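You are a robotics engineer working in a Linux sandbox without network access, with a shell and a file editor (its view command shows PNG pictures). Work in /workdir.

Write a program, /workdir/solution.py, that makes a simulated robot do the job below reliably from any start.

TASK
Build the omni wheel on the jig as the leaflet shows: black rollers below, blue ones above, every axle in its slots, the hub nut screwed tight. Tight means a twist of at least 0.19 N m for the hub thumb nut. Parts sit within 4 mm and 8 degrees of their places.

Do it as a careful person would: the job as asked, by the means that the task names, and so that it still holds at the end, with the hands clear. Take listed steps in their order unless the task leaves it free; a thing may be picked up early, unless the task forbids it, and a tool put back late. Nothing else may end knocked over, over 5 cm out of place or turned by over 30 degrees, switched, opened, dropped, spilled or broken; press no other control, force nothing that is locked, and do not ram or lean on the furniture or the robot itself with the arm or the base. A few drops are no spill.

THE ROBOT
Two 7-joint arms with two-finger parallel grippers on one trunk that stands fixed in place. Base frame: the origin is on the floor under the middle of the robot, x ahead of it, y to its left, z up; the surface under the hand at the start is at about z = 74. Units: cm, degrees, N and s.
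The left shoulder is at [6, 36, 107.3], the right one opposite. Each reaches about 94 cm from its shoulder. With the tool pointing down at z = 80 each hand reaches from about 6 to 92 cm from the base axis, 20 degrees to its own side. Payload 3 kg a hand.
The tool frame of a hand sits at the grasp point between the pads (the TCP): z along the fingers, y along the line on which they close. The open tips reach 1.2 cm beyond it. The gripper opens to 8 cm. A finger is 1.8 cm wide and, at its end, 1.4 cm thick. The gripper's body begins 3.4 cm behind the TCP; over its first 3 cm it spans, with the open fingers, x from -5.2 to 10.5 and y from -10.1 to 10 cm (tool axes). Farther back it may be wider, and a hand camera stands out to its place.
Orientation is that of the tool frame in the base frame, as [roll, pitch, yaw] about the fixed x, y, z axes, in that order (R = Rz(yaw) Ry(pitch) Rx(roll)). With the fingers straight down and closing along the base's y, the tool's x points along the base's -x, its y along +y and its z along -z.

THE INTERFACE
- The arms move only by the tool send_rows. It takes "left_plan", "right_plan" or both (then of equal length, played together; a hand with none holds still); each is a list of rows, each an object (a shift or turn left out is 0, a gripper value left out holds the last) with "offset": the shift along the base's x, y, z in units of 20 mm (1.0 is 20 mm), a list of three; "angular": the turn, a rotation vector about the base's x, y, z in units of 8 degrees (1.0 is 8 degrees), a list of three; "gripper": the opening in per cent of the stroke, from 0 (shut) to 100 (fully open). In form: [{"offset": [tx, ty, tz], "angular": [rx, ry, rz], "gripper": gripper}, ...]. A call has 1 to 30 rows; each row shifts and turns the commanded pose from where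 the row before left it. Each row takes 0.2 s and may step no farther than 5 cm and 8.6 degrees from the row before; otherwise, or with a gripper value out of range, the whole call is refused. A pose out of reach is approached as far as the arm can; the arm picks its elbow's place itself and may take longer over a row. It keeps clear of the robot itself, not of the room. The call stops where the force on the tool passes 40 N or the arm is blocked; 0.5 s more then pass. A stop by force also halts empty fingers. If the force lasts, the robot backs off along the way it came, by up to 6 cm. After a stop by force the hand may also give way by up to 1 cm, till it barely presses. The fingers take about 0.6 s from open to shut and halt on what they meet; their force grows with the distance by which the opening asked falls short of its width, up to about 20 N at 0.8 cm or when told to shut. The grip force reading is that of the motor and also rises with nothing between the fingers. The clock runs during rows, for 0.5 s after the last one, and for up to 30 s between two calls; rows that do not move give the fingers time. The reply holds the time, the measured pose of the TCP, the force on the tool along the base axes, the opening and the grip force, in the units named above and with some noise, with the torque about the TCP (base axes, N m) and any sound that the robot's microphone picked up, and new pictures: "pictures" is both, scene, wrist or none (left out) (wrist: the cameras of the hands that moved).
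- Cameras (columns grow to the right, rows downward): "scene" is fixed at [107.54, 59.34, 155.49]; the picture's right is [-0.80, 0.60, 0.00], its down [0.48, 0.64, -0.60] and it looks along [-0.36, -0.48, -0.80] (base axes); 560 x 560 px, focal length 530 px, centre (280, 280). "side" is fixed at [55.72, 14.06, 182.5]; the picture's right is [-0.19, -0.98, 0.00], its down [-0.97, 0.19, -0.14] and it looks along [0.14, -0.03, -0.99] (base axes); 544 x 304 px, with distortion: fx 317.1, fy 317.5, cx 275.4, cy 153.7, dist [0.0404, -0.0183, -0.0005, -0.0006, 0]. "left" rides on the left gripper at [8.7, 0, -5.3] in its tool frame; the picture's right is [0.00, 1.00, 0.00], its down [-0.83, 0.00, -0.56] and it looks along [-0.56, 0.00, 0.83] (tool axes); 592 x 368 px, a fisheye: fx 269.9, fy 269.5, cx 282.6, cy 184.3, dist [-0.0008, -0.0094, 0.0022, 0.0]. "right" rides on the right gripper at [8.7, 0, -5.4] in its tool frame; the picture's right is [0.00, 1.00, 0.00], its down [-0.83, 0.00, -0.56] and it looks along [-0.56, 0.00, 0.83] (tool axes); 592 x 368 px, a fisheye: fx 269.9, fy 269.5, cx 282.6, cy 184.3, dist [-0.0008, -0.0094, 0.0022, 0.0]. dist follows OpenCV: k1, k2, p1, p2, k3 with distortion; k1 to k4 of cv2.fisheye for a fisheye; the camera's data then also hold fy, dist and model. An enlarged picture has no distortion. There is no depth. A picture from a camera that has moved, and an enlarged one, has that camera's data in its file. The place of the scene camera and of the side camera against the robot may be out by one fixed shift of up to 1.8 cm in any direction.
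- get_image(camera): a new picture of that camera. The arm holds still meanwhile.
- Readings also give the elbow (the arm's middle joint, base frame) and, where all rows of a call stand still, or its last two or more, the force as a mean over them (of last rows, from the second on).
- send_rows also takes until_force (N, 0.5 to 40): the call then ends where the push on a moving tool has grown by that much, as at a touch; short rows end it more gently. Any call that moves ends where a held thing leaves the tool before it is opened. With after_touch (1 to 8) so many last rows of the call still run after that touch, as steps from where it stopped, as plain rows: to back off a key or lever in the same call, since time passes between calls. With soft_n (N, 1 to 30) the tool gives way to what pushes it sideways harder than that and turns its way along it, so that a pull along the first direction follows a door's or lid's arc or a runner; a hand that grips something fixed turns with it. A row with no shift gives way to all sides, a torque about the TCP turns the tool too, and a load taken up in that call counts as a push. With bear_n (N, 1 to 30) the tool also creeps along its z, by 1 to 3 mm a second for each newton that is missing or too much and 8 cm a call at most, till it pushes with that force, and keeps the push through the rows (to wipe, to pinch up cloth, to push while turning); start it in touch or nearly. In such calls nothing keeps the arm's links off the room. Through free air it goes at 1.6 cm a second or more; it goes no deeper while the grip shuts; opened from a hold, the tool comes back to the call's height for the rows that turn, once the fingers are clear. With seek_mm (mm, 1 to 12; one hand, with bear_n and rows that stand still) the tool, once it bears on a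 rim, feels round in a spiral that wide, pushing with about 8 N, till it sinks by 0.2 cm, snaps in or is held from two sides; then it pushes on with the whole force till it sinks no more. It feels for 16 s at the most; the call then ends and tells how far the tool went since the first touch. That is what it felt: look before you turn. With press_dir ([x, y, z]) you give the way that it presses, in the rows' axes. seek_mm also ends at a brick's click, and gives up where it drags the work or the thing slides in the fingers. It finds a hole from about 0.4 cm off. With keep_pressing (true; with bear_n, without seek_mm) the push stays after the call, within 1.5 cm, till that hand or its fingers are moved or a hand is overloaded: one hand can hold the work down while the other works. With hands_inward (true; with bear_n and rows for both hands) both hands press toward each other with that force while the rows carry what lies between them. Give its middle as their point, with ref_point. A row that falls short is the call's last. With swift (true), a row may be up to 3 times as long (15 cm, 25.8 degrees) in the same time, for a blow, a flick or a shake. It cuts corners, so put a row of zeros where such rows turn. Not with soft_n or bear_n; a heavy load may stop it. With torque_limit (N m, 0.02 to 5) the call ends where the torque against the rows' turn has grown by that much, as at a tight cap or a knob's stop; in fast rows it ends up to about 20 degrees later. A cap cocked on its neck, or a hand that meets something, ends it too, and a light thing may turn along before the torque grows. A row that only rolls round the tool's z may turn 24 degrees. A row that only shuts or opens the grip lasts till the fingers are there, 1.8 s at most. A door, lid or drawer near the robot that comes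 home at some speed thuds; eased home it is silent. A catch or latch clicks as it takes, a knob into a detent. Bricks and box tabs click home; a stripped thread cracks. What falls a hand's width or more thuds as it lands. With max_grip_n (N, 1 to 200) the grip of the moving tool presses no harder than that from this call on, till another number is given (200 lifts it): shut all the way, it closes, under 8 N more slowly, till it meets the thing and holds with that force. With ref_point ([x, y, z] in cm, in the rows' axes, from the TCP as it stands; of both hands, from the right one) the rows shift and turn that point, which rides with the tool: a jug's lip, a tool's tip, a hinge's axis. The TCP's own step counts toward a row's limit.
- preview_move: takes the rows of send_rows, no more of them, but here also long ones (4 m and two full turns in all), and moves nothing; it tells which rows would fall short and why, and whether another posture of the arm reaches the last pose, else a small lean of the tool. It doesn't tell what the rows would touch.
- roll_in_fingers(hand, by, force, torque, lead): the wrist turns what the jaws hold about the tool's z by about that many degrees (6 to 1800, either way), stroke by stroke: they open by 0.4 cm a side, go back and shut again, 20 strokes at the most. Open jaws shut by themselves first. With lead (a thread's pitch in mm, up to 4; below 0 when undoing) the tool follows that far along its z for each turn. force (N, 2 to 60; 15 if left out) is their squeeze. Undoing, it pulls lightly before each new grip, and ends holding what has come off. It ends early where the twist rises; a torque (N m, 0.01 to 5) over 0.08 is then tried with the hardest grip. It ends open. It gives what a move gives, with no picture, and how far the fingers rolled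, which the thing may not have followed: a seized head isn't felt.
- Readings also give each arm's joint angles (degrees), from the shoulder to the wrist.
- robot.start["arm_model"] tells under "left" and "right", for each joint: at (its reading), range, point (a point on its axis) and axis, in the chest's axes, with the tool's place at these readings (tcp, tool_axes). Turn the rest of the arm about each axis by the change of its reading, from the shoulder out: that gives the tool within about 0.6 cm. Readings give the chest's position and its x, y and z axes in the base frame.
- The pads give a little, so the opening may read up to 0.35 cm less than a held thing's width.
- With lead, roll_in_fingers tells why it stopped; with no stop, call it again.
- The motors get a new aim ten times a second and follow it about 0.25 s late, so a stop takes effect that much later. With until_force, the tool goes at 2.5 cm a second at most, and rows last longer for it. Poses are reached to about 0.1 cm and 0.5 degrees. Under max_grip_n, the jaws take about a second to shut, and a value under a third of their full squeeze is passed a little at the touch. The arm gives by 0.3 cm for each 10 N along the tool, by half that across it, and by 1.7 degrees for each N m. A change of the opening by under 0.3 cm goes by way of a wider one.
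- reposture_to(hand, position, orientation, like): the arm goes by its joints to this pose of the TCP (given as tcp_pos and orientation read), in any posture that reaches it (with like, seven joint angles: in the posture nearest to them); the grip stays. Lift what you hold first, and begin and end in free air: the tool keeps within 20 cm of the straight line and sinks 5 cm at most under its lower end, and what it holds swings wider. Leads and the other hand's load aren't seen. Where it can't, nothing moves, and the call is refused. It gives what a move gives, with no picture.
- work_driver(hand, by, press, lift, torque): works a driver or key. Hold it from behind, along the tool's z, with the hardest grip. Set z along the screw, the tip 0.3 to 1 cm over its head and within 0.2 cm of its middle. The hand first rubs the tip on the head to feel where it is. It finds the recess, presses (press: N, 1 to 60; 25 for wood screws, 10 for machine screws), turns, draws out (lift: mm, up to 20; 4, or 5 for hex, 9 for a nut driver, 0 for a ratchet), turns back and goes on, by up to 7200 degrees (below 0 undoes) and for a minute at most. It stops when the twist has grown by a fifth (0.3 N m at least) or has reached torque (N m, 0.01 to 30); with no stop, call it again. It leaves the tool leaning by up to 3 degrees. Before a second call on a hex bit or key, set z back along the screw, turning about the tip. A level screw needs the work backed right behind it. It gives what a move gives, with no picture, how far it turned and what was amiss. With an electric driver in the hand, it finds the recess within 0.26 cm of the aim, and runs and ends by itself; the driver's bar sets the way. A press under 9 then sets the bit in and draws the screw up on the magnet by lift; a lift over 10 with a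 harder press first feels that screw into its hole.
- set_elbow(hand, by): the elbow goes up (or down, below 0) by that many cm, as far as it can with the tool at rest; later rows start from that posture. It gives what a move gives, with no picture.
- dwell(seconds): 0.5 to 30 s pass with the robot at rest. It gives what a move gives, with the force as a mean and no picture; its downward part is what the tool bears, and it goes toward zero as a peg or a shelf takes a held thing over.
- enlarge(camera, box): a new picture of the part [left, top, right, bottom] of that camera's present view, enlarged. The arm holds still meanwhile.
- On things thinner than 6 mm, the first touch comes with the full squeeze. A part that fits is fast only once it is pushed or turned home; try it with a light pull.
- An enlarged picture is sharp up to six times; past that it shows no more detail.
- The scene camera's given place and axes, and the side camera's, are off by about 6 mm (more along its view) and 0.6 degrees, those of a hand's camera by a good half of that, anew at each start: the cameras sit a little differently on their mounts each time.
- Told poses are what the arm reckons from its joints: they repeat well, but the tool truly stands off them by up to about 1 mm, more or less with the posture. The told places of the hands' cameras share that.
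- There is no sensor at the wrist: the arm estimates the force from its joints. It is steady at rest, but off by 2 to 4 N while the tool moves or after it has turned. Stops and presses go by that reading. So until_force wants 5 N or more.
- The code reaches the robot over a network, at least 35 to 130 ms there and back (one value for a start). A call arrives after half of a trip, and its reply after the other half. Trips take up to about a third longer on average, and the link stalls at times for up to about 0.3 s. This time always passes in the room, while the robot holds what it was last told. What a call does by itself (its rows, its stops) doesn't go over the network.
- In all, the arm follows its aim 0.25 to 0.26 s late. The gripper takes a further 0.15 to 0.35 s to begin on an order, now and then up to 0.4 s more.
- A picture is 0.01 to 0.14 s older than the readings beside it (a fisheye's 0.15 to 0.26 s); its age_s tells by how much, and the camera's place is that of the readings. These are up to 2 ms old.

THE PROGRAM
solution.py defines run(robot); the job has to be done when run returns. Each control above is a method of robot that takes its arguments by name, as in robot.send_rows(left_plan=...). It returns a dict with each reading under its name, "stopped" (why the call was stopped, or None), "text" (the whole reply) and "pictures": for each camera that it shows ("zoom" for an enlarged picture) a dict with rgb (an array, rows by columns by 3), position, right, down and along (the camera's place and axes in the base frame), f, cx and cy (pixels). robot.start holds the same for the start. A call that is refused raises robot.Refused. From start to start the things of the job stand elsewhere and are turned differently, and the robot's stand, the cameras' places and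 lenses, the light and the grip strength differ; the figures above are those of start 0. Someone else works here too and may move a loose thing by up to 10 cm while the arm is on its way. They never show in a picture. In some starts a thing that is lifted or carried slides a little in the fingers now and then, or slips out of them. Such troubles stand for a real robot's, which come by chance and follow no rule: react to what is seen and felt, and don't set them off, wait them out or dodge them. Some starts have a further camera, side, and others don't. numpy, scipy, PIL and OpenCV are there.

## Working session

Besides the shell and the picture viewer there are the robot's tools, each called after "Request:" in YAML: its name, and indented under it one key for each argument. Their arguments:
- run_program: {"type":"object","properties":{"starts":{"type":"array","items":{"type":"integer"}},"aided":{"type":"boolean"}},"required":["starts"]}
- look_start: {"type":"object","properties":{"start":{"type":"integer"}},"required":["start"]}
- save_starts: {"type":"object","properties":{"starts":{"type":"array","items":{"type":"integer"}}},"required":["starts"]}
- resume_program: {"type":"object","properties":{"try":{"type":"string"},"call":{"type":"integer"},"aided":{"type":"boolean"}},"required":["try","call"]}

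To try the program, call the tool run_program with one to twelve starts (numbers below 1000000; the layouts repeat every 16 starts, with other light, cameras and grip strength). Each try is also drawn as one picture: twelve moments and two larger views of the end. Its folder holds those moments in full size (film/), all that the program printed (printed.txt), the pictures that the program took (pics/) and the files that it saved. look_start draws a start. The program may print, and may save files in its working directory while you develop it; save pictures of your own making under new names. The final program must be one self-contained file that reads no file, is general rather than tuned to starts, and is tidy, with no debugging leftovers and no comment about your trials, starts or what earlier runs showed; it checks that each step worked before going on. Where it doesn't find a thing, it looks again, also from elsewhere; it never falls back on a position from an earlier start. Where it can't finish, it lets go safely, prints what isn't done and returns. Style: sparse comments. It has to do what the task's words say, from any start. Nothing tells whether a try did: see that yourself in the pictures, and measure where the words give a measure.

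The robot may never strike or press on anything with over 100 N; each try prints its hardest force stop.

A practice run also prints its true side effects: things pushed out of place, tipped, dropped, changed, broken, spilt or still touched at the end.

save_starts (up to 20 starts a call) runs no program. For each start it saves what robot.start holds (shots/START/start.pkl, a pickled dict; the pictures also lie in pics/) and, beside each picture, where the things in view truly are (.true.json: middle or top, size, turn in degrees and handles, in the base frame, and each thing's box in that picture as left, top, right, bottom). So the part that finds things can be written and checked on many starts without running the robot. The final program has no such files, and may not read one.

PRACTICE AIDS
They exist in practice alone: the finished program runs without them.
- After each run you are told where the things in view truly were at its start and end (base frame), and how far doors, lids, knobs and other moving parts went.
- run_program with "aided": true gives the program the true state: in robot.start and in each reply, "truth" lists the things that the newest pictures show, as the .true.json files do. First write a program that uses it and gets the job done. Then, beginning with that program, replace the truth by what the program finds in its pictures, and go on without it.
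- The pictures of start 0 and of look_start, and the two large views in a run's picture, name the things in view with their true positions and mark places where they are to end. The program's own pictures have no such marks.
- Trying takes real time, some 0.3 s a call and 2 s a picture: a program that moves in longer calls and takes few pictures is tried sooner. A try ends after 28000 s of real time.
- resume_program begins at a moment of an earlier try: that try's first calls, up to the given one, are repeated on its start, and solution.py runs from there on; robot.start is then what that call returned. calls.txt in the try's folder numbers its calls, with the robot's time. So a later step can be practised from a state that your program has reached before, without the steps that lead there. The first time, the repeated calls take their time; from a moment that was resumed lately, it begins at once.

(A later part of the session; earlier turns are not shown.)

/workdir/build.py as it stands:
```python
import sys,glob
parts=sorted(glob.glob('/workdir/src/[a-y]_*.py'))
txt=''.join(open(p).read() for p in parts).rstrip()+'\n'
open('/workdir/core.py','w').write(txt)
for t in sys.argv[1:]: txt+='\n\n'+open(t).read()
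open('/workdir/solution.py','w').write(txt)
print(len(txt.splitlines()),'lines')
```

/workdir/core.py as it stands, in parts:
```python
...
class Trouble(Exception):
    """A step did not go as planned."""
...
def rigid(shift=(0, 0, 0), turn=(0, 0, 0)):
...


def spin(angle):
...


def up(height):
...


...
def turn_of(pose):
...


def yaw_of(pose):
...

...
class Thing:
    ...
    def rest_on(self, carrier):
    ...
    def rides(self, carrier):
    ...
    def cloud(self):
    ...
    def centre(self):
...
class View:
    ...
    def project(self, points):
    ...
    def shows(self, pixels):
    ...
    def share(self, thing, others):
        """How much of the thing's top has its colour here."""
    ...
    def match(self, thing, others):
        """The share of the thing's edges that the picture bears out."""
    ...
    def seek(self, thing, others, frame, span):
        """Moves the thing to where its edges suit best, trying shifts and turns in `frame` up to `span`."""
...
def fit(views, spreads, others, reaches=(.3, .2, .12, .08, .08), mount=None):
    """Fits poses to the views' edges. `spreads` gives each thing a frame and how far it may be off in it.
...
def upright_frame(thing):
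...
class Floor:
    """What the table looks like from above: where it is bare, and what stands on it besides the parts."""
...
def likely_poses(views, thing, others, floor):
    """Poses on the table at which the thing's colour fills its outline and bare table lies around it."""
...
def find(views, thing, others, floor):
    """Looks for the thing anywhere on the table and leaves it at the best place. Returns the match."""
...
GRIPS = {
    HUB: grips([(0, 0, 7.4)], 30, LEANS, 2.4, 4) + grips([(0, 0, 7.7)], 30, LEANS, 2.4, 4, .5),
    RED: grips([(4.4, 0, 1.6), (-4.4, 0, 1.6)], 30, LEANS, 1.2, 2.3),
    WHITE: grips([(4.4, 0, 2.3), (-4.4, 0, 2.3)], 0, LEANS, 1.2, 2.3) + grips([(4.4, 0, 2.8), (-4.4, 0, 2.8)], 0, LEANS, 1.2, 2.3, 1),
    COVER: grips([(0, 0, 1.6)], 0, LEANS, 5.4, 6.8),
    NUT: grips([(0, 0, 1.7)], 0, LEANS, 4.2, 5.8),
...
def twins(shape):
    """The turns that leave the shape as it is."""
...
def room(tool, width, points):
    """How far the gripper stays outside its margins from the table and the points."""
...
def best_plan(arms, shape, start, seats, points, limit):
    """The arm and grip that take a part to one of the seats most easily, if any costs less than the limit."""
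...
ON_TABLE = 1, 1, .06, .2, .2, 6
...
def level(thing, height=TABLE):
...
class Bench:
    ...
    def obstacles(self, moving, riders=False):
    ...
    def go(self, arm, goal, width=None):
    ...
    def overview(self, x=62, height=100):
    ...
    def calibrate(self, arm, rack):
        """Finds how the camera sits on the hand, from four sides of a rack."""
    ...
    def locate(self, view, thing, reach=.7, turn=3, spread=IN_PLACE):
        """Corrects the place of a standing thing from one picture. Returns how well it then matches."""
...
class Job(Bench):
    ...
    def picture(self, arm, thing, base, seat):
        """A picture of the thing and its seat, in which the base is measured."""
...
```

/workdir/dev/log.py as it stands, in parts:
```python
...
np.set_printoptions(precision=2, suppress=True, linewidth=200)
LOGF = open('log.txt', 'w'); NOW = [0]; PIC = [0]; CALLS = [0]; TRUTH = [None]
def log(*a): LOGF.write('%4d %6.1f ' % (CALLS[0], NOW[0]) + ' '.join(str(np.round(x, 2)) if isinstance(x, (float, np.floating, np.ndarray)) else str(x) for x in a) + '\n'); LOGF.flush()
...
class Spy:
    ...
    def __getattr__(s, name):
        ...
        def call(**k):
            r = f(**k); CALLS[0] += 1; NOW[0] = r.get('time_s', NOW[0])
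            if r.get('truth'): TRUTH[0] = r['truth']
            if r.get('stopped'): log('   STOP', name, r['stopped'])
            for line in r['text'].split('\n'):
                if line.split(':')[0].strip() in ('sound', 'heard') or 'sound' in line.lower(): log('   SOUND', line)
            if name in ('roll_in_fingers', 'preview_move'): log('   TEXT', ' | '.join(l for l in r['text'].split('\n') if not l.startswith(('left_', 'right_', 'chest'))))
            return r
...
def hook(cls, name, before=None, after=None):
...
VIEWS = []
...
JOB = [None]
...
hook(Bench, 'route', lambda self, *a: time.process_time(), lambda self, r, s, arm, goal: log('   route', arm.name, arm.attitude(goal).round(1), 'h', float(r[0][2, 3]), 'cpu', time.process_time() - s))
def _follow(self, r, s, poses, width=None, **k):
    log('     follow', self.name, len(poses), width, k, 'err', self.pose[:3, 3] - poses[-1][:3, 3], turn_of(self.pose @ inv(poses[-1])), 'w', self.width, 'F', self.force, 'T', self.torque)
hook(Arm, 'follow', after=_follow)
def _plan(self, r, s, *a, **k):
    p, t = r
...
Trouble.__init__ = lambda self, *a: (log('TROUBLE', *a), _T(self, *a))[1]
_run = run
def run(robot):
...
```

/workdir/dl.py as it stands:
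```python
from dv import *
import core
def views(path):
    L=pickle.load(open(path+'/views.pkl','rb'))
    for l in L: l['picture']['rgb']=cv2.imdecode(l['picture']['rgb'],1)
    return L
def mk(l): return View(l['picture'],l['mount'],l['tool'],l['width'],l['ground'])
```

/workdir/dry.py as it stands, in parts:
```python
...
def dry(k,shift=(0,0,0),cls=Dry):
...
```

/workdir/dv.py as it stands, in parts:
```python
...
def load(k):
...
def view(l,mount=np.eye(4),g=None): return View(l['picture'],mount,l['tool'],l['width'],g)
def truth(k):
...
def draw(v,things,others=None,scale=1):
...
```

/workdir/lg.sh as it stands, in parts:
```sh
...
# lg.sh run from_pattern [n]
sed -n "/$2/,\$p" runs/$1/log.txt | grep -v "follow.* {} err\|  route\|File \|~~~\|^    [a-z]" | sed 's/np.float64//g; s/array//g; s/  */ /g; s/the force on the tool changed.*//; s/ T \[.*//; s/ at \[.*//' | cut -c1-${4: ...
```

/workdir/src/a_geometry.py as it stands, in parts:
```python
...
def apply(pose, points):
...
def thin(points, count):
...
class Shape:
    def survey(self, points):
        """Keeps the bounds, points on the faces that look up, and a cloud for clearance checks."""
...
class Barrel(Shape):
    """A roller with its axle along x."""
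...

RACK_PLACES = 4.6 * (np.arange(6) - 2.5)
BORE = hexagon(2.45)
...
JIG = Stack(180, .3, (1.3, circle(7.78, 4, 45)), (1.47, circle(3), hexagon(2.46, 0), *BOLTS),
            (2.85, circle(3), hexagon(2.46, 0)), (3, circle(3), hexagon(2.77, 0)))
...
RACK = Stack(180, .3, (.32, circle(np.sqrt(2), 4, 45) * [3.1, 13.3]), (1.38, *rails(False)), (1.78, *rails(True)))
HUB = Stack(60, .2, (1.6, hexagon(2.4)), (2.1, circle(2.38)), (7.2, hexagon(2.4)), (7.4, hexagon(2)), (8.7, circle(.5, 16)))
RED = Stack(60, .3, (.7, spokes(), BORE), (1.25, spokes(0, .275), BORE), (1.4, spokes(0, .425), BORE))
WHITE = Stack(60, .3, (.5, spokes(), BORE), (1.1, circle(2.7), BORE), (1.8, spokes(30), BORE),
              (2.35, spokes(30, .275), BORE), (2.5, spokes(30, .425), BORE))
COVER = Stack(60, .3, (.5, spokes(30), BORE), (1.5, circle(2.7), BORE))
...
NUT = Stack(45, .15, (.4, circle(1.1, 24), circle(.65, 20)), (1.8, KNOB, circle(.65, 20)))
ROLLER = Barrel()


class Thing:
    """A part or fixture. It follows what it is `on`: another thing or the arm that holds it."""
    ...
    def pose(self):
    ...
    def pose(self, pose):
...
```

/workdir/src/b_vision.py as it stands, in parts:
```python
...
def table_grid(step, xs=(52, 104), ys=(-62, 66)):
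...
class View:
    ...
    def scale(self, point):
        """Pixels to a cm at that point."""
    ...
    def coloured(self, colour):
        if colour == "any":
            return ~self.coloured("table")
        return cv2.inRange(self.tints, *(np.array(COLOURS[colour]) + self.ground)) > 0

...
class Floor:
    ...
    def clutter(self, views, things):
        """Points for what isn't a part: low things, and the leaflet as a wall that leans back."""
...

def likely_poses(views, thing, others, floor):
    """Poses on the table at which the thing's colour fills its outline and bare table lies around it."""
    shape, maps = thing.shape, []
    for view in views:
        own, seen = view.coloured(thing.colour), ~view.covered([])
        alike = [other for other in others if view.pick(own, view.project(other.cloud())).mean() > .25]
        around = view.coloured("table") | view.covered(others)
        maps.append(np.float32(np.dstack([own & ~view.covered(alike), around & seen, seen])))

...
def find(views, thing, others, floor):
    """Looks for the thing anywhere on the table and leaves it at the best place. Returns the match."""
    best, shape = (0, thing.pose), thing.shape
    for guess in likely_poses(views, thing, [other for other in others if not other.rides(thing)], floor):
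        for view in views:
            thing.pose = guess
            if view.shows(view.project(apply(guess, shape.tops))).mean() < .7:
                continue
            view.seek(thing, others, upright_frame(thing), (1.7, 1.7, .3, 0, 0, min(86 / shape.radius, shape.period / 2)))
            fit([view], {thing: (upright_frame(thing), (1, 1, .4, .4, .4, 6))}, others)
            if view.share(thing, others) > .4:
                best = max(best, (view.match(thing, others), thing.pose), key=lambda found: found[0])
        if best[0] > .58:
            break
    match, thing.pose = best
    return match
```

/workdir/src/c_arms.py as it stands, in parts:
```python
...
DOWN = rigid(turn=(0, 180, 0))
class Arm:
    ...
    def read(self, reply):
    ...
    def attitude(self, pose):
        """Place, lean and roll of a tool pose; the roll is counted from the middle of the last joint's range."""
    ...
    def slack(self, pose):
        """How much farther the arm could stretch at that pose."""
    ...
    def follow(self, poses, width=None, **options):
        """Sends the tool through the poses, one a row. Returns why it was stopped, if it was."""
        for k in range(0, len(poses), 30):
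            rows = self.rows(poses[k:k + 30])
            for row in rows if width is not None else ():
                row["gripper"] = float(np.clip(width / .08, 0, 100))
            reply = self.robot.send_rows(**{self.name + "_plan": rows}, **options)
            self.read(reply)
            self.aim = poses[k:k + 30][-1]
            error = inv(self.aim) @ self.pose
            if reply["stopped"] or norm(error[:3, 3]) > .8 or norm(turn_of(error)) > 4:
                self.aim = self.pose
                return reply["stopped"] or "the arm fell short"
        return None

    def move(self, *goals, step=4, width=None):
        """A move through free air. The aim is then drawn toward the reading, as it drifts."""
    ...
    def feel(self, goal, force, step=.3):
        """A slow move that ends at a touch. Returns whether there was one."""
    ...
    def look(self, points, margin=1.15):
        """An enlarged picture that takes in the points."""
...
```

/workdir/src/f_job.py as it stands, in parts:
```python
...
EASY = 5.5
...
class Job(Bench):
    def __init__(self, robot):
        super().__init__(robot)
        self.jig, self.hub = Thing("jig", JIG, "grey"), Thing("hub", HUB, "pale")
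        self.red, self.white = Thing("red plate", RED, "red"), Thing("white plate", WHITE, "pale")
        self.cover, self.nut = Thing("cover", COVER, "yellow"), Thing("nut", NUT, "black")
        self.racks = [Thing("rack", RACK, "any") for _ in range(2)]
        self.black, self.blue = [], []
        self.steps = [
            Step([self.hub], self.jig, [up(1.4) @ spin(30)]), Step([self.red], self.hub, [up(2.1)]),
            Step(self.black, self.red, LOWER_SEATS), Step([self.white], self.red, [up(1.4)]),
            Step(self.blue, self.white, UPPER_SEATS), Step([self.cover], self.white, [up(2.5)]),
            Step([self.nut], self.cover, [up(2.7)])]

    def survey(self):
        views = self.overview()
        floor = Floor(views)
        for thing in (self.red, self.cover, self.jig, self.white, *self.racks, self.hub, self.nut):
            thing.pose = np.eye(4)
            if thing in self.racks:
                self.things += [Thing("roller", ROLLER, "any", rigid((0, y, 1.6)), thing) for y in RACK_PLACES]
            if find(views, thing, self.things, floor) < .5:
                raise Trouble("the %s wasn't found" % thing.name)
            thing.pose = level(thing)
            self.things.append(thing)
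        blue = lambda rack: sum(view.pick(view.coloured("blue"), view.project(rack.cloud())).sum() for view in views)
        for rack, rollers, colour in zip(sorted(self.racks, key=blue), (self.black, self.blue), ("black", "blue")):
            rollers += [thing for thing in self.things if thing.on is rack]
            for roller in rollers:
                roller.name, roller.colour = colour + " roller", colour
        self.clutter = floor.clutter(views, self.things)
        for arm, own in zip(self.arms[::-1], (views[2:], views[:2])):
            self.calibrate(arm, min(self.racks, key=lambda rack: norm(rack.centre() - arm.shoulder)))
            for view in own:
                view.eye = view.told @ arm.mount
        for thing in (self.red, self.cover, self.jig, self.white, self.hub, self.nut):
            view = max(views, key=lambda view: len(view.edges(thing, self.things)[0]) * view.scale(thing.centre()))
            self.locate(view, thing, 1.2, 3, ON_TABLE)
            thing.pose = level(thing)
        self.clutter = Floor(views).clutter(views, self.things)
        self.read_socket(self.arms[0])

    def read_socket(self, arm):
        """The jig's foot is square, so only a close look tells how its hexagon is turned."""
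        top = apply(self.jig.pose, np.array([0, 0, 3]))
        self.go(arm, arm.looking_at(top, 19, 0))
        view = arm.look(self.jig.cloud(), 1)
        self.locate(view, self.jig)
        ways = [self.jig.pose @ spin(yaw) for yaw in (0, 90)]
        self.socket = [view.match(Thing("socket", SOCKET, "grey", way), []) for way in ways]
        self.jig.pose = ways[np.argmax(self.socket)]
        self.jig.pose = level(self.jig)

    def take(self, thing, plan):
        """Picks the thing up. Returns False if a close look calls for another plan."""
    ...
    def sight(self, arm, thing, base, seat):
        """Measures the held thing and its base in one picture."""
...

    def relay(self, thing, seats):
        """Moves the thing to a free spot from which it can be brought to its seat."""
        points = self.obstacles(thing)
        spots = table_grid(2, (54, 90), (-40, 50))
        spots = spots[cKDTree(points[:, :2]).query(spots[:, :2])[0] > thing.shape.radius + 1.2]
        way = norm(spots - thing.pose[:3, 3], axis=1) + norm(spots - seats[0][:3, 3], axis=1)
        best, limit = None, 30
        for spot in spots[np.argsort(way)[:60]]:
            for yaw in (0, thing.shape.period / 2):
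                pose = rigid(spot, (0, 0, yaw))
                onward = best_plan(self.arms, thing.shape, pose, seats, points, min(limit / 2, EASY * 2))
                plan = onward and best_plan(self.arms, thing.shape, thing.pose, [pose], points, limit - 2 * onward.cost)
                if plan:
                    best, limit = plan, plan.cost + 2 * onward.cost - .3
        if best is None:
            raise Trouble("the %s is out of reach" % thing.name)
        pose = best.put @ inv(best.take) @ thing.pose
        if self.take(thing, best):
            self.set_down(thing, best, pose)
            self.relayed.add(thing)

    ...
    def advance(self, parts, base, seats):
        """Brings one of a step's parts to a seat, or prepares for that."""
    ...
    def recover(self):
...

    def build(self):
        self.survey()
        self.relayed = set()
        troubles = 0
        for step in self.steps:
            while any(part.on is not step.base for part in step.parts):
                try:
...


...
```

View /workdir/v/a.jpg

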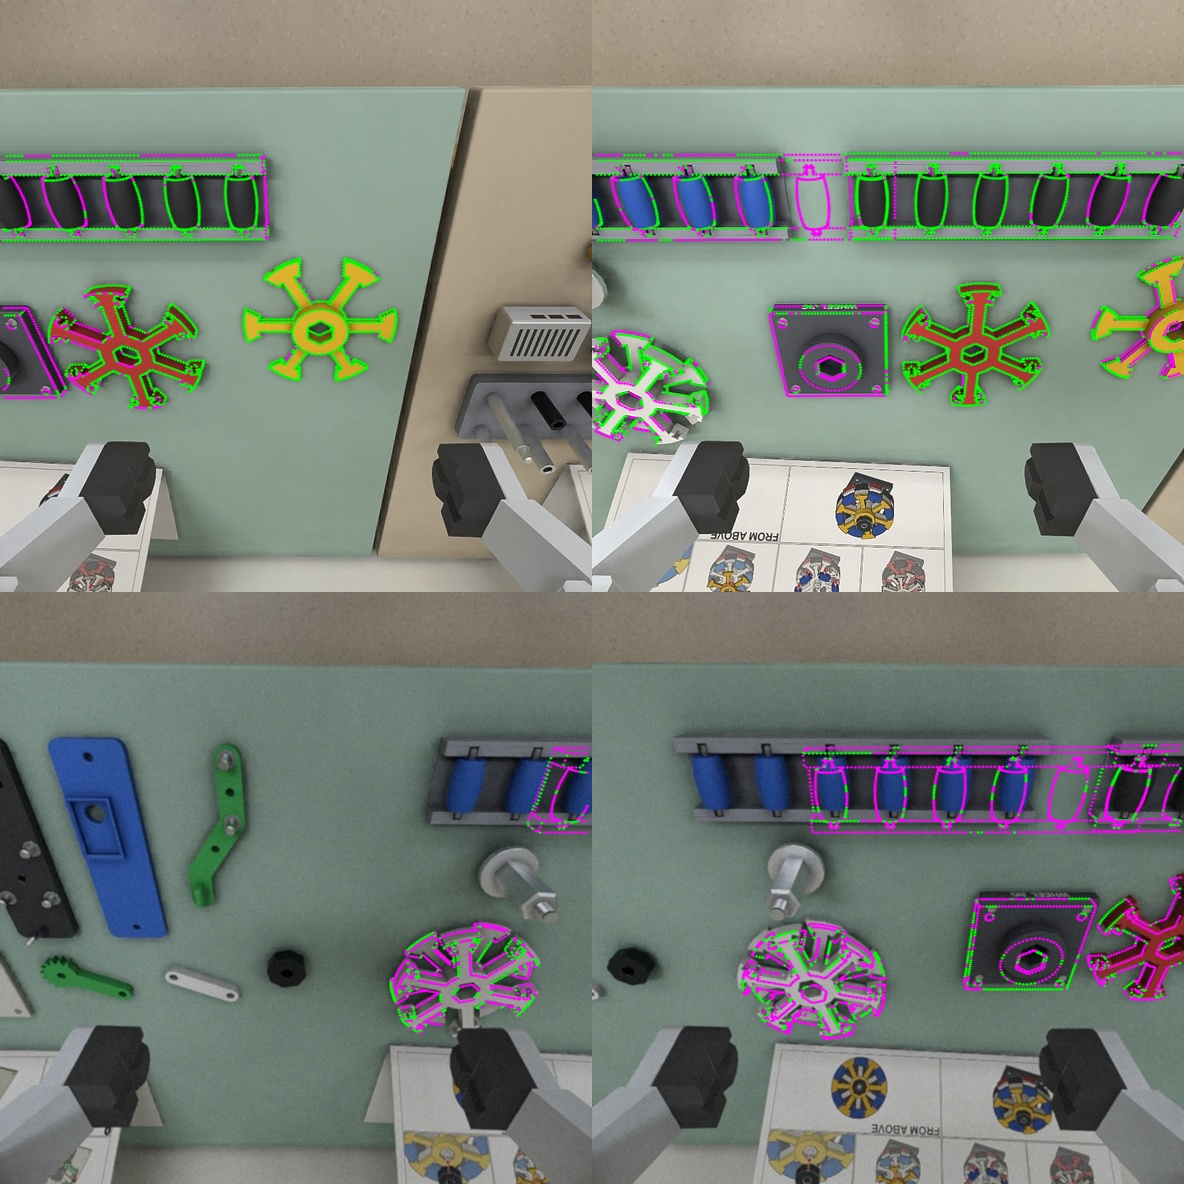

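```bash
cd /workdir && python3 - <<'EOF'
p='src/a_geometry.py'; s=open(p).read()
s=s.replace('''RACK_PLACES = 4.6''','''class Loaded(Shape):
    """A rack with its rollers, which give it its colour."""
    period, rests = 180, [(np.eye(4), 180)]

    def __init__(self, rack, roller, places):
        self.parts = [(rack, np.zeros(3))] + [(roller, place) for place in places]
        self.survey(np.vstack([shape.cloud + place for shape, place in self.parts]))
        self.tops = np.vstack([thin(roller.tops[roller.tops[:, 2] > .7], 40) + place for place in places])

    def inside(self, points):
        return np.any([shape.inside(points - place) for shape, place in self.parts], 0)

    def edges(self, eye):
        found = [(shape.edges(eye - place), place) for shape, place in self.parts]
        return [np.vstack(part) for part in zip(*[(points + place, along, out) for (points, along, out), place in found])]


RACK_PLACES = 4.6''')
s=s.replace('''ROLLER = Barrel()
''','''ROLLER = Barrel()
FULL_RACK = Loaded(RACK, ROLLER, [np.array([0, y, 1.6]) for y in RACK_PLACES])
''')
open(p,'w').write(s)
EOF
python3 build.py
cat > t_rack.py <<'EOF'
from dl import *
import sys
for k in sys.argv[1:]:
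    if k.isdigit(): V=[view(l) for l in load(int(k)) if l['tag']=='survey']; T=truth(int(k))
    else: V=[mk(l) for l in views('runs/'+k)[:4]]; T=truth(int(k.split('start')[1]))
    F=Floor(V); known=[]; row=k+' '; t0=time.time()
    for n,sh,c in (('red',RED,'red'),('yellow',COVER,'yellow'),('bluerack',FULL_RACK,'blue'),('jig',JIG,'grey'),('blackrack',FULL_RACK,'black'),('white',WHITE,'pale'),('hub',HUB,'pale'),('nut',NUT,'black')):
        t=Thing(n,sh,c,np.eye(4))
        q=find(V,t,known,F); sh_=max(v.share(t,known) for v in V if v.shows(v.project(apply(t.pose,sh.tops))).mean()>=.7) if q else 0; known.append(t)
        row+=f' {n[:4]} {q*100:.0f}/{sh_*100:.0f}'
        if n=='nut': continue
        d=norm(t.pose[:2,3]-T[n].pose[:2,3])
        row+=(f'!{d:.1f}' if d>1.3 else '')
    print(row,round(time.time()-t0),flush=True)
EOF
export OMP_NUM_THREADS=1; (timeout 560 python3 t_rack.py 013_start9 013_start6 013_start2 013_start4 16 17 18 19 20 21 > /tmp/d1.txt 2>&1 &  timeout 560 python3 t_rack.py 22 23 24 25 26 27 28 29 30 31 > /tmp/d2.txt 2>&1; wait); cat /tmp/d1.txt /tmp/d2.txt
```

```text
1161 lines
013_start9  red 90/96 yell 93/96 blue 74/100 jig 83/94 blac 79/100 whit 88/99 hub 73/100 nut 84/90 6
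013_start6  red 85/98 yell 90/95 blue 72/98 jig 69/99 blac 79/95 whit 81/100 hub 73/100 nut 77/85 5
013_start2  red 90/96 yell 95/95 blue 86/96 jig 88/99 blac 86/100 whit 83/100 hub 69/100 nut 92/95 5
013_start4  red 92/98 yell 87/95 blue 74/98 jig 81/98 blac 66/100 whit 87/100 hub 80/100 nut 95/91 6
16  red 87/98 yell 92/95 blue 74/100 jig 82/98 blac 81/100 whit 87/100 hub 70/100 nut 86/91 7
17  red 89/98 yell 94/96 blue 78/100 jig 79/97 blac 79/100 whit 87/100 hub 78/100 nut 93/96 5
18  red 81/98 yell 90/94 blue 79/99 jig 86/97 blac 74/100 whit 88/100 hub 78/100 nut 95/95 5
19  red 91/96 yell 93/95 blue 84/99 jig 82/98 blac 79/98 whit 88/99 hub 78/99 nut 92/91 6
20  red 90/98 yell 93/96 blue 71/98 jig 79/99 blac 81/100 whit 87/100 hub 62/100 nut 85/97 6
21  red 90/97 yell 96/96 blue 74/100 jig 78/99 blac 79/100 whit 86/100 hub 75/99 nut 84/93 5
22  red 91/96 yell 91/98 blue 81/98 jig 82/98 blac 77/98 whit 86/100 hub 79/100 nut 80/85 5
23  red 90/99 yell 88/97 blue 81/98 jig 82/97 blac 73/99 whit 87/100 hub 76/100 nut 88/93 5
24  red 89/97 yell 90/95 blue 78/98 jig 79/97 blac 75/100 whit 85/100 hub 73/99 nut 87/94 5
25  red 87/97 yell 86/95 blue 67/100 jig 81/99 blac 47/95 whit 88/100 hub 77/100 nut 92/95 7
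26  red 89/97 yell 89/95 blue 70/100 jig 82/98 blac 70/98 whit 85/100 hub 72/100 nut 85/97 6
27  red 94/99 yell 94/95 blue 77/99 jig 85/99 blac 82/98 whit 87/99 hub 83/100 nut 92/97 7
28  red 86/98 yell 88/96 blue 83/96 jig 85/99 blac 79/100 whit 86/100 hub 76/100 nut 88/94 6
29  red 90/97 yell 96/94 blue 68/97 jig 85/97 blac 80/99 whit 82/100 hub 70/100 nut 87/87 6
30  red 90/98 yell 93/94 blue 68/96 jig 90/99 blac 78/100 whit 86/100 hub 74/100 nut 95/98 6
31  red 91/97 yell 88/97 blue 75/97 jig 82/98 blac 78/99 whit 84/100 hub 69/100 nut 86/96 4
```

```bash
cd /workdir && cat > t.py <<'EOF'
from dl import *
V=[view(l) for l in load(25) if l['tag']=='survey']
F=Floor(V); known=[]; t=Thing('r',FULL_RACK,'black',np.eye(4)); sh=FULL_RACK
g=next(likely_poses(V,t,[],F)); print(g[:3,3],yaw_of(g)); ims=[]
for v in V[:2]:
    t.pose=g; print(v.shows(v.project(apply(g,sh.tops))).mean())
    print(v.seek(t,known,upright_frame(t),(1.7,1.7,.3,0,0,min(86/sh.radius,90))),t.pose[:3,3],turn_of(t.pose))
    for _ in range(2):
        fit([v],{t:(upright_frame(t),(1,1,.4,.4,.4,6))},known); print(t.pose[:3,3],turn_of(t.pose),v.match(t,known))
    ims.append(draw(v,[t],scale=2)[200:600])
cv2.imwrite('v/a.jpg',np.vstack(ims))
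EOF
python3 t.py
```

```text
[61.9 19.9 74. ] 0.0
0.675
0.289964445948309 [61.9  19.62 74.3 ] [0. 0. 0.]
[61.8  19.75 74.75] [ 0.56 -0.05 -0.09] 0.55897766
[61.71 19.78 74.99] [ 0.1   0.42 -0.28] 0.679875
0.9416666666666667
0.2972876534323107 [62.18 20.18 74.  ] [0. 0. 0.]
[62.13 20.1  74.22] [-0.01 -0.81 -0.23] 0.47466397
[62.1  20.04 74.33] [-0.01 -1.26 -0.29] 0.4750031
```

View /workdir/v/a.jpg

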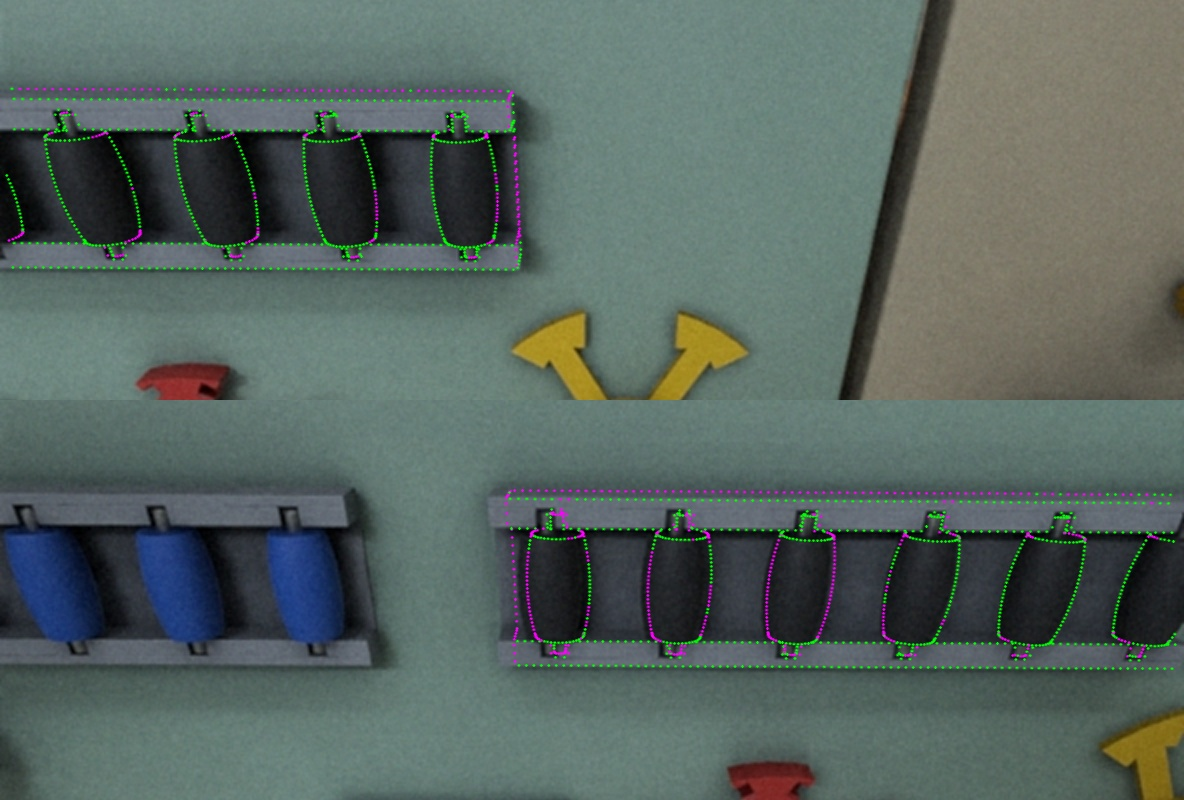

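```bash
cd /workdir && python3 - <<'EOF'
p='src/b_vision.py'; s=open(p).read()
s=s.replace("(1.7, 1.7, .3, 0, 0, min(86 / shape.radius, shape.period / 2)))","(1.7, 1.7, shape.radius / 12, 0, 0, min(86 / shape.radius, shape.period / 2)))")
s=s.replace("(1, 1, .4, .4, .4, 6))}, others)\n            if view.share(thing, others) > .4:","(1, 1, .5, .4, .4, 6))}, others)\n            if view.share(thing, others) > .7:")
open(p,'w').write(s)
EOF
python3 build.py
export OMP_NUM_THREADS=1; (timeout 560 python3 t_rack.py 013_start9 013_start6 013_start2 013_start4 16 17 18 19 20 21 > /tmp/d1.txt 2>&1 &  timeout 560 python3 t_rack.py 22 23 24 25 26 27 28 29 30 31 > /tmp/d2.txt 2>&1; wait); cat /tmp/d1.txt /tmp/d2.txt | sed 's/\/[0-9]*//g'
```

```text
1161 lines
013_start9  red 91 yell 93 blue 61 jig 83 blac 79 whit 88 hub 73 nut 84 7
013_start6  red 85 yell 90 blue 72 jig 70 blac 79 whit 81 hub 73 nut 74 7
013_start2  red 90 yell 95 blue 86 jig 88 blac 86 whit 83 hub 74 nut 93 7
013_start4  red 91 yell 87 blue 73 jig 81 blac 67 whit 87 hub 80 nut 96 6
16  red 87 yell 92 blue 73 jig 83 blac 81 whit 87 hub 71 nut 85 7
17  red 89 yell 94 blue 78 jig 79 blac 79 whit 87 hub 76 nut 94 6
18  red 81 yell 90 blue 79 jig 86 blac 80 whit 88 hub 78 nut 95 7
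19  red 91 yell 93 blue 83 jig 83 blac 79 whit 88 hub 78 nut 92 6
20  red 89 yell 93 blue 71 jig 79 blac 81 whit 87 hub 62 nut 84 6
21  red 90 yell 95 blue 74 jig 77 blac 79 whit 86 hub 75 nut 84 7
22  red 91 yell 91 blue 81 jig 79 blac 77 whit 85 hub 79 nut 86 8
23  red 90 yell 88 blue 80 jig 82 blac 73 whit 87 hub 76 nut 88 9
24  red 89 yell 90 blue 78 jig 79 blac 75 whit 85 hub 73 nut 87 6
25  red 86 yell 86 blue 76 jig 81 blac 70 whit 88 hub 76 nut 93 7
26  red 89 yell 89 blue 72 jig 74 blac 70 whit 85 hub 72 nut 85 8
27  red 93 yell 94 blue 82 jig 86 blac 67 whit 87 hub 83 nut 92 9
28  red 86 yell 87 blue 83 jig 85 blac 79 whit 86 hub 77 nut 89 8
29  red 91 yell 96 blue 69 jig 85 blac 80 whit 82 hub 71 nut 87 7
30  red 90 yell 93 blue 74 jig 90 blac 78 whit 86 hub 73 nut 95 6
31  red 91 yell 88 blue 74 jig 82 blac 70 whit 84 hub 68 nut 88 6
```

```bash
cd /workdir && cat > t.py <<'EOF'
from dry import *
class D(Dry):
    def turn_wheel(self, roller, base, seats, free):
        points = np.vstack([self.clutter] + [t.cloud() for t in self.things if t.shape is not ROLLER or t.on is not base and t is not roller])
        print(free,[(lambda p:p and round(float(p.cost),1))(best_plan(self.arms, ROLLER, roller.pose, [base.pose @ seat], points, 9)) for seat in seats],[ (base.pose@s)[:2,3].round().tolist() for s in seats])
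        around, wheel = self.obstacles(self.hub), self.obstacles(self.hub, True)
        arm=self.arms[0]
        for grip in GRIPS[HUB][:6]:
            print(turn_of(grip.pose@DOWN@spin(-30)).round(),[ '%.1f/%.0f/%.1f/%.1f'%(arm.slack(t),arm.attitude(t)[5],room(t,4,around),room(t,4,wheel)) for t in [self.hub.pose@tw@grip.pose for tw in twins(HUB)]])
        raise RuntimeError
dry(2,cls=D)
EOF
sed -i 's/^        for thing in (self.red, self.cover, self.jig, self.white, \*self.racks, self.hub, self.nut):/&/' src/f_job.py; python3 t.py
```

```text
[0, 4, 5] [None, 1.5, 1.4, 1.2, None, None] [[89.0, 12.0], [83.0, 16.0], [77.0, 12.0], [77.0, 6.0], [83.0, 3.0], [89.0, 6.0]]
[ 0. -0.  0.] ['-0.9/124/7.5/3.3', '-0.9/-176/7.5/3.3', '-0.9/-116/7.5/3.3', '-0.9/-56/7.5/3.3', '-0.9/4/7.5/3.3', '-0.9/64/7.5/3.3']
[-5.  9.  0.] ['-1.7/124/7.4/3.0', '1.6/-176/7.4/3.0', '2.2/-116/7.4/3.0', '-0.4/-56/7.4/3.0', '-3.7/4/7.4/3.0', '-4.4/64/7.4/3.0']
[ 5. -9.  0.] ['-0.4/124/7.4/3.0', '-3.7/-176/7.4/3.0', '-4.4/-116/7.4/3.0', '-1.7/-56/7.4/3.0', '1.6/4/7.4/3.0', '2.2/64/7.4/3.0']
[-10.  17.   0.] ['-2.6/124/7.3/2.9', '3.8/-176/7.3/2.9', '4.9/-116/7.3/2.9', '-0.0/-56/7.3/2.9', '-6.7/4/7.3/2.9', '-8.1/64/7.3/2.9']
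[-15.  26.   0.] ['-3.7/124/7.2/2.9', '5.5/-176/7.2/2.9', '7.0/-116/7.2/2.9', '0.1/-56/7.2/2.9', '-9.7/4/7.2/2.9', '-11.8/64/7.2/2.9']
[-20.  35.   0.] ['-4.8/124/7.2/2.9', '6.8/-176/7.2/2.9', '8.4/-116/7.2/2.9', '0.1/-56/7.2/2.9', '-12.8/4/7.2/2.9', '-15.4/64/6.2/2.9']
2 [83.   9.1] relay hubR1 hubL2 redL1 blaL1 blaL1 blaL1 FAIL RuntimeError() File "/workdir/t.py", line 10, in turn_wheel | 147s cpu 14
```

```bash
cd /workdir && python3 - <<'EOF'
p='src/f_job.py'; s=open(p).read()
a=s.index("    def survey(self):"); b=s.index("    def read_socket")
s=s[:a]+'''    def survey(self):
        views = self.overview()
        floor = Floor(views)
        for thing in (self.red, self.cover, self.racks[1], self.jig, self.racks[0], self.white, self.hub, self.nut):
            thing.pose = np.eye(4)
            if find(views, thing, self.things, floor) < .5:
                raise Trouble("the %s wasn't found" % thing.name)
            thing.pose = level(thing)
            self.things.append(thing)
        self.clutter = floor.clutter(views, self.things)
        for arm, own in zip(self.arms[::-1], (views[2:], views[:2])):
            self.calibrate(arm, min(self.racks, key=lambda rack: norm(rack.centre() - arm.shoulder)))
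            for view in own:
                view.eye = view.told @ arm.mount
        for thing in (self.red, self.cover, self.jig, self.white, self.hub, self.nut):
            view = max(views, key=lambda view: len(view.edges(thing, self.things)[0]) * view.scale(thing.centre()))
            self.locate(view, thing, 1.2, 3, ON_TABLE)
            thing.pose = level(thing)
        self.clutter = Floor(views).clutter(views, self.things)
        for rack, rollers in zip(self.racks, (self.black, self.blue)):
            rack.shape = RACK
            rollers += [Thing(rack.colour + " roller", ROLLER, rack.colour, rigid((0, y, 1.6)), rack) for y in RACK_PLACES]
            self.things += rollers
        self.read_socket(self.arms[0])

'''+s[b:]
s=s.replace('''[Thing("rack", RACK, "any") for _ in range(2)]''','''[Thing("rack", FULL_RACK, colour) for colour in ("black", "blue")]''')
a=s.index("    def relay(self"); b=s.index("        if best is None:")
s=s[:a]+'''    def free_spots(self, thing):
        """The most open places on the table that have room for the thing."""
        spots, chosen = table_grid(1, (56, 86), (-44, 50)), []
        gaps = cKDTree(self.obstacles(thing)[:, :2]).query(spots[:, :2])[0] - thing.shape.radius
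        for spot in spots[np.argsort(-gaps)][:(gaps > 1).sum()]:
            if all(norm(spot - other) > 5 for other in chosen):
                chosen.append(spot)
        return chosen

    def relay(self, thing, seats):
        """Moves the thing to a free spot from which it can be brought to its seat."""
        points, best, limit = self.obstacles(thing), None, 40
        for spot in sorted(self.free_spots(thing), key=lambda spot: norm(spot - seats[0][:3, 3] + (10, 0, 0)))[:20]:
            for yaw in (0, thing.shape.period / 2):
                pose = rigid(spot, (0, 0, yaw)) @ thing.shape.rests[0][0]
                onward = best_plan(self.arms, thing.shape, pose, seats, points, min(limit / 2, EASY * 2))
                plan = onward and best_plan(self.arms, thing.shape, thing.pose, [pose], points, limit - 2 * onward.cost)
                if plan:
                    best, limit = plan, plan.cost + 2 * onward.cost - .5
'''+s[b:]
a=s.index("    def build(self):"); 
s=s[:a]+'''    def assemble(self):
        troubles = 0
        for step in self.steps:
            while any(part.on is not step.base for part in step.parts):
                try:
                    self.advance(*step)
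                except Trouble:
                    troubles += 1
                    if troubles > 4:
                        raise
                    self.recover()

    def build(self):
        self.survey()
        self.assemble()


def run(robot):
    Job(robot).build()
'''
s=s.replace("        self.black, self.blue = [], []\n","        self.black, self.blue, self.relayed = [], [], set()\n")
open(p,'w').write(s)
p='src/b_vision.py'; s=open(p).read()
s=s.replace('''        if colour == "any":
            return ~self.coloured("table")
''','').replace("likely_poses(views, thing, [other for other in others if not other.rides(thing)], floor)","likely_poses(views, thing, others, floor)")
open(p,'w').write(s)

p='dev/log.py'; s=open(p).read()
a=s.index("_run = run")
s=s[:a]+'''SHARED = {n: v for n, v in list(globals().items()) if isinstance(v, Shape) or isinstance(v, type) and v.__module__ == __name__}
class Saver(pickle.Pickler):
    def persistent_id(s, o):
        if isinstance(o, Spy): return 'robot'
        if isinstance(o, View): return 'none'
        if isinstance(o, (Shape, type)): return next((n for n, v in SHARED.items() if v is o), None)
def snap(job):
    Saver(open('state_%d.pkl' % CALLS[0], 'wb'), 2).dump(job); log('SNAP', CALLS[0])
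def restore(path, robot):
    class Loader(pickle.Unpickler):
        def persistent_load(s, n): return robot if n == 'robot' else None if n == 'none' else SHARED[n]
    job = JOB[0] = Loader(open(path, 'rb')).load(); CALLS[0] = int(path.split('_')[-1][:-4])
    return job
hook(Job, 'advance', lambda self, *a: snap(self))
_run = run
def main(robot): _run(robot)
def run(robot):
    try: main(Spy(robot))
    except Exception: log(traceback.format_exc()); print(traceback.format_exc()[-130:])
    pickle.dump(VIEWS, open('views.pkl', 'wb'))
'''
s=s.replace("if r.get('stopped'): log('   STOP', name, r['stopped'])","if r.get('stopped'): log('   STOP', name, r['stopped'])\n            LAST[0] = r")
s=s.replace("TRUTH = [None]","TRUTH = [None]; LAST = [None]")
s=s.replace("def _follow(self, r, s, poses, width=None, **k):\n","def _follow(self, r, s, poses, width=None, **k):\n    if r == 'the arm fell short': log('SHORT', LAST[0]['text'][:300].replace('\\n', ' | '))\n")
open(p,'w').write(s)
EOF
cat > dev/nut0.py <<'EOF'
def main(robot):
    J = Job(robot); J.survey()
    while J.hub.on is not J.jig: J.advance(*J.steps[0])
    seat = up(8.7)
    plan, thing = J.plan([J.nut], [J.hub.pose @ seat], 5)
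    seat = inv(J.hub.pose) @ plan.put @ inv(plan.take) @ J.nut.pose
    J.take(J.nut, plan); arm = plan.arm
    tool = lambda height: up(height) @ J.hub.pose @ seat @ inv(J.nut.local)
    J.go(arm, tool(2.2)); J.sight(arm, J.nut, J.hub, seat)
    arm.move(tool(.6), step=1); J.sight(arm, J.nut, J.hub, seat)
    arm.move(tool(.3))
    J.last = plan; snap(J)
    for z in (0, -.2, -.4, -.6, -.8, -1):
        stop = arm.feel(tool(z), 6, .1); robot.dwell(seconds=.5)
        log('Z', z, stop, J.nut.pose[2, 3] - J.hub.pose[2, 3], LAST[0][arm.name + '_force'])
        if stop: break
    J.sight(arm, J.nut, J.hub, seat); snap(J)
    arm.grip(5.8); arm.move(up(3) @ arm.aim, step=1); arm.look(J.nut.cloud(), 2)
EOF
python3 build.py dev/log.py dev/nut0.py
```

```text
1260 lines
```

Request:
run_program:
  starts: [12]

```text
start 12: the program ran to its end; ended at 142 s after 71 calls; force stops 0; side effects: none; picture: runs/014_start12/film.png
truly, at the start (base frame, cm): wheel hub middle [86.8, -40.0, 78.3], turned -58.0 degrees; red spoke plate middle [80.2, 15.4, 74.7], turned -176.0 degrees; white spoke plate middle [80.5, -21.4, 75.2], turned -48.0 degrees; yellow cover plate middle [68.6, 33.1, 74.7], turned -94.0 degrees; black roller middle [62.0, 21.6, 75.6], turned -90.0 degrees; black roller middle [62.0, 17.0, 75.6], turned -90.0 degrees; black roller middle [62.0, 12.4, 75.6], turned -90.0 degrees; black roller middle [62.0, 7.8, 75.6], turned -90.0 degrees; black roller middle [62.0, 3.2, 75.6], turned -90.0 degrees; black roller middle [62.0, -1.4, 75.6], turned -90.0 degrees; blue roller middle [62.0, -10.4, 75.6], turned -90.0 degrees; blue roller middle [62.0, -15.0, 75.6], turned -90.0 degrees; blue roller middle [62.0, -19.6, 75.6], turned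 -90.0 degrees; blue roller middle [62.0, -24.2, 75.6], turned -90.0 degrees; blue roller middle [62.0, -28.8, 75.6], turned -90.0 degrees; blue roller middle [62.0, -33.4, 75.6], turned -90.0 degrees
truly, at the end (base frame, cm): wheel hub middle [78.0, -6.0, 79.7], turned -30.0 degrees; red spoke plate middle [80.2, 15.4, 74.7], turned -176.0 degrees; white spoke plate middle [80.5, -21.4, 75.2], turned -48.0 degrees; yellow cover plate middle [68.6, 33.1, 74.7], turned -94.0 degrees; black roller middle [62.0, 21.6, 75.6], turned -90.0 degrees; black roller middle [62.0, 17.0, 75.6], turned -90.0 degrees; black roller middle [62.0, 12.4, 75.6], turned -90.0 degrees; black roller middle [62.0, 7.8, 75.6], turned -90.0 degrees; black roller middle [62.0, 3.2, 75.6], turned -90.0 degrees; black roller middle [62.0, -1.4, 75.6], turned -90.0 degrees; blue roller middle [62.0, -10.4, 75.6], turned -90.0 degrees; blue roller middle [62.0, -15.0, 75.6], turned -90.0 degrees; blue roller middle [62.0, -19.6, 75.6], turned -90.0 degrees; blue roller middle [62.0, -24.2, 75.6], turned -90.0 degrees; blue roller middle [62.0, -28.8, 75.6], turned -90.0 degrees; blue roller middle [62.0, -33.4, 75.6], turned -90.0 degrees
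ove
    raise Trouble("the %s hand was stopped on its way" % self.name)
<run_path>.Trouble: the right hand was stopped on its way
```

```bash
cd /workdir && grep -v "^  File\|^    [a-z~^]" runs/014_start12/log.txt | tail -42 | sed 's/np.float64//g; s/array//g; s/  */ /g' | cut -c1-330 | grep -v "route"
```

```text
 47 107.2 locate 18 hub match 0.93 moved [ 0.04 -0.02 0.1 ] [ 0.5 -0.09 0.34] at [77.94 -5.85 75.43 0.5 -0.21 30.36]
 47 107.2 RESULT hub [0.04 0.1 0.5 ]
 47 107.2 plan nut ('right', (0.08), ([ 71.4, -37.5, 75.7, 0. , -0. , 15.5]), ([77.9, -5.8, 85.7, 0. , 0. , 7.6])) cpu 0.02
 48 111.7 follow right 17 5.8 {} err [-0.08 0.02 -0.04] [-0.05 -0.09 0.02] w 5.75 F [-0.2 1. -0.1] T [-0.09 0.01 0.06]
 49 111.7 locate 19 nut match 0.9 moved [-0.04 -0.07 0.04] [ 0.07 0.02 -0.3 ] at [ 71.31 -37.6 74.04 0.08 0.01 13.88]
 50 112.8 follow right 1 None {} err [0.01 0.05 0.08] [-0.12 -0.11 0.32] w 5.75 F [ 1.4 -0.9 -1.5] T [ 0.07 -0.24 0.06]
 51 114.7 follow right 6 None {'until_force': 10} err [-0.02 -0.03 -0.06] [-0.13 -0.1 -0.18] w 5.75 F [-0.1 0.1 -0.1] T [ 0.06 0.17 -0.19]
 52 116.4 follow right 1 0 {} err [-0.02 -0.03 -0.07] [-0.13 -0.1 -0.18] w 4.08 F [-0.1 0.3 -0.4] T [ 0.02 0.18 -0.22]
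 53 118.1 follow right 5 None {} err [-0.01 -0.08 -0.07] [-0.16 0.03 -0.28] w 4.08 F [-1.4 1.4 0.1] T [-0.04 0.03 -0.23]
 54 122.6 follow right 19 None {} err [-0.01 0.09 -0.06] [-0.19 -0.02 -0.18] w 4.08 F [-1.3 0.2 0.6] T [ 0.18 -0.23 -0.29]
 55 122.6 locate 20 jig match 0.56 moved [-0.02 -0.01 -0.03] [-0.13 -0.05 -0.04] at [ 77.89 -5.84 73.97 -0.08 0.2 179.98]
 55 122.6 held 20 nut match 0.95 moved [-0.11 0.02 -0.01] [ 0.19 0.28 -0.2 ] at [77.79 -5.73 86.16 0.11 0.25 29.98]
 56 124.6 follow right 5 None {} err [-0.01 -0.03 -0.03] [ 0.28 -0.02 0.07] w 4.08 F [-1. 0.3 -1.3] T [ 0.02 -0.13 -0.16]
 57 124.6 locate 21 jig match 0.71 moved [ 0.02 -0.01 0.03] [ 0.09 -0.03 0.05] at [ 77.91 -5.85 74.03 0.05 0.14 -179.97]
 57 124.6 held 21 nut match 0.96 moved [0.05 0.04 0.04] [-0.02 -0.04 0.03] at [77.92 -5.79 84.68 0.1 -0.14 30.42]
 58 125.8 follow right 1 None {} err [ 0.06 -0.01 0.05] [ 0.04 -0.08 0.05] w 4.08 F [-2. 0.9 0.4] T [-0.04 -0.09 -0.11]
 58 125.8 SNAP 58
 59 127.2 follow right 4 None {'until_force': 6} err [-0.02 -0.02 0.01] [-0.06 -0.05 0.05] w 4.08 F [-0.2 -0.6 -0.8] T [ 0.02 0.08 -0.13]
 60 128.3 Z 0 False 8.71 [-0.1, -0.6, -0.7]
 61 129.6 follow right 3 None {'until_force': 6} err [-0. -0.02 0.21] [ 0.04 -0.08 0.05] w 4.08 F [-0.8 -0.4 3.6] T [-0.06 0.04 0.02]
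 62 130.7 Z -0.2 False 8.71 [-0.6, -0.3, 3.5]
 63 132.1 follow right 3 None {'until_force': 6} err [ 0.02 -0.01 0.4 ] [0.07 0.02 0.05] w 4.08 F [-1.9 -0.7 6.3] T [-0.05 0.03 0.03]
 64 133.2 Z -0.4 False 8.7 [-1.3, -0.2, 5.4]
 65 134.3 follow right 2 None {'until_force': 6} err [0.02 0.03 0.62] [ 0.16 -0. 0.05] w 4.08 F [-2.2 -1.4 10. ] T [-0.08 0.23 0.02]
 66 135.4 Z -0.6 False 8.72 [-1.6, -1.2, 9.8]
 67 136.7 SHORT time_s: 136.7 | left_tcp_pos: [40.04, 46.02, 102.03] | left_orientation: [-179.9, 0.2, -179.9] | left_force: [-0.9, 0.9, -1.4] | left_ft_torque: [-0.07, -0.14, 0.04] | left_grip_width: 7.99 | left_grip_force: 0.0 | left_joint angles: [-17.6, -31.0, 1.2, 157.1, 0.9, 53.8, -17.1] | left_elbow: [-2.7, 33.1, 138.6] |
 67 136.7 follow right 3 None {'until_force': 6} err [0.03 0.06 0.82] [ 0.23 -0.13 0.05] w 4.08 F [-1.4 -1.1 12.4] T [0.13 0.18 0.2 ]
 68 137.8 Z -0.8 True 8.72 [-1.0, -1.0, 11.7]
 69 137.8 locate 22 jig match 0.75 moved [ 0. -0.02 -0.01] [0.04 0.01 0. ] at [ 77.91 -5.87 73.99 -0.02 0.07 -179.97]
 69 137.8 held 22 nut match 0.95 moved [ 0.01 -0.05 -0.03] [-0.53 0.22 -0.14] at [77.94 -5.85 84.12 -0.19 0.11 30.27]
 69 137.8 SNAP 69
 70 139.8 follow right 1 5.8 {} err [ 0. -0.01 0. ] [0. 0. 0.] w 5.78 F [-0.2 0.7 -1. ] T [ 0.1 -0.06 0.22]
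 71 141.7 SHORT time_s: 141.7 | left_tcp_pos: [40.08, 46.02, 102.02] | left_orientation: [-179.9, 0.2, -179.9] | left_force: [-0.8, 1.6, 0.1] | left_ft_torque: [-0.24, -0.01, -0.03] | left_grip_width: 7.99 | left_grip_force: 0.1 | left_joint angles: [-17.6, -31.0, 1.2, 157.1, 0.9, 53.8, -17.1] | left_elbow: [-2.7, 33.1, 138.6] |
 71 141.7 follow right 6 None {} err [-0.04 -0.05 -0.87] [ 0. -0. -0.] w 5.78 F [ 0.4 0.7 -0.5] T [-0.1 -0.18 0.07]
 71 141.7 TROUBLE the right hand was stopped on its way
 71 141.7 Traceback (most recent call last):
 ~~~~^^^^^^^^^^^^
 ~~~~~~~~^^^^^^^^^^^^^^^^^^^^^^^^^
<run_path>.Trouble: the right hand was stopped on its way
```

```bash
cd /workdir && sed -i 's/norm(error\[:3, 3\]) > .8 or norm(turn_of(error)) > 4/norm(error[:3, 3]) > 1.6 or norm(turn_of(error)) > 5/' src/c_arms.py && cat > dev/nut1.py <<'EOF'
def main(robot):
    J = restore('/workdir/runs/014_start12/state_58.pkl', robot); arm = J.last.arm; nut = J.nut
    axis = rigid(nut.pose[:3, 3])
    def turn(angle, pace, lead=0, **k):
        n = int(np.ceil(abs(angle) / pace)); start = arm.aim
        r = arm.follow([up(lead * a / 360) @ axis @ spin(a) @ inv(axis) @ start for a in np.linspace(0, angle, n + 1)[1:]], **k)
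        log('TURN', angle, pace, k, 'roll', arm.attitude(arm.pose)[5], 'z', arm.pose[2, 3], 'Fz', arm.force[2], 'Tz', arm.torque[2], 'w', arm.width, r and r[:90])
        return r
    turn(90, 8)
    for lim in (.1, .2, .3):
        r0 = arm.attitude(arm.pose)[5]; turn(-90, 8, torque_limit=lim); turn(r0 - arm.attitude(arm.pose)[5], 8)
    turn(-10, 5); turn(-60, 8, torque_limit=.1); turn(97 - arm.attitude(arm.pose)[5], 8)
    J.sight(arm, nut, J.hub, up(8.7))
    arm.move(rigid(J.hub.pose[:3, 3] + (0, 0, 8.7) - nut.pose[:3, 3] + (0, 0, .3)) @ arm.pose)
    arm.follow([up(-.3) @ arm.aim, up(-.6) @ arm.aim]); axis = rigid(nut.pose[:3, 3])
    for k in range(5):
        turn(-90, 8, .15); turn(-90, 8, .15)
        J.sight(arm, nut, J.hub, up(8.7)); log('HEIGHT held', nut.pose[2, 3] - J.hub.pose[2, 3])
        nut.rest_on(None); arm.grip(5.4); turn(180, 8)
        J.locate(J.picture(arm, nut, J.hub, up(8.7)), nut, .2, 22, (.2, .2, .3, 3, 3, 5)); log('HEIGHT free', nut.pose[2, 3] - J.hub.pose[2, 3], yaw_of(nut.pose))
        arm.grip(0); nut.rest_on(arm)
    snap(J)
EOF
python3 build.py dev/log.py dev/nut1.py
```

```text
1264 lines
```

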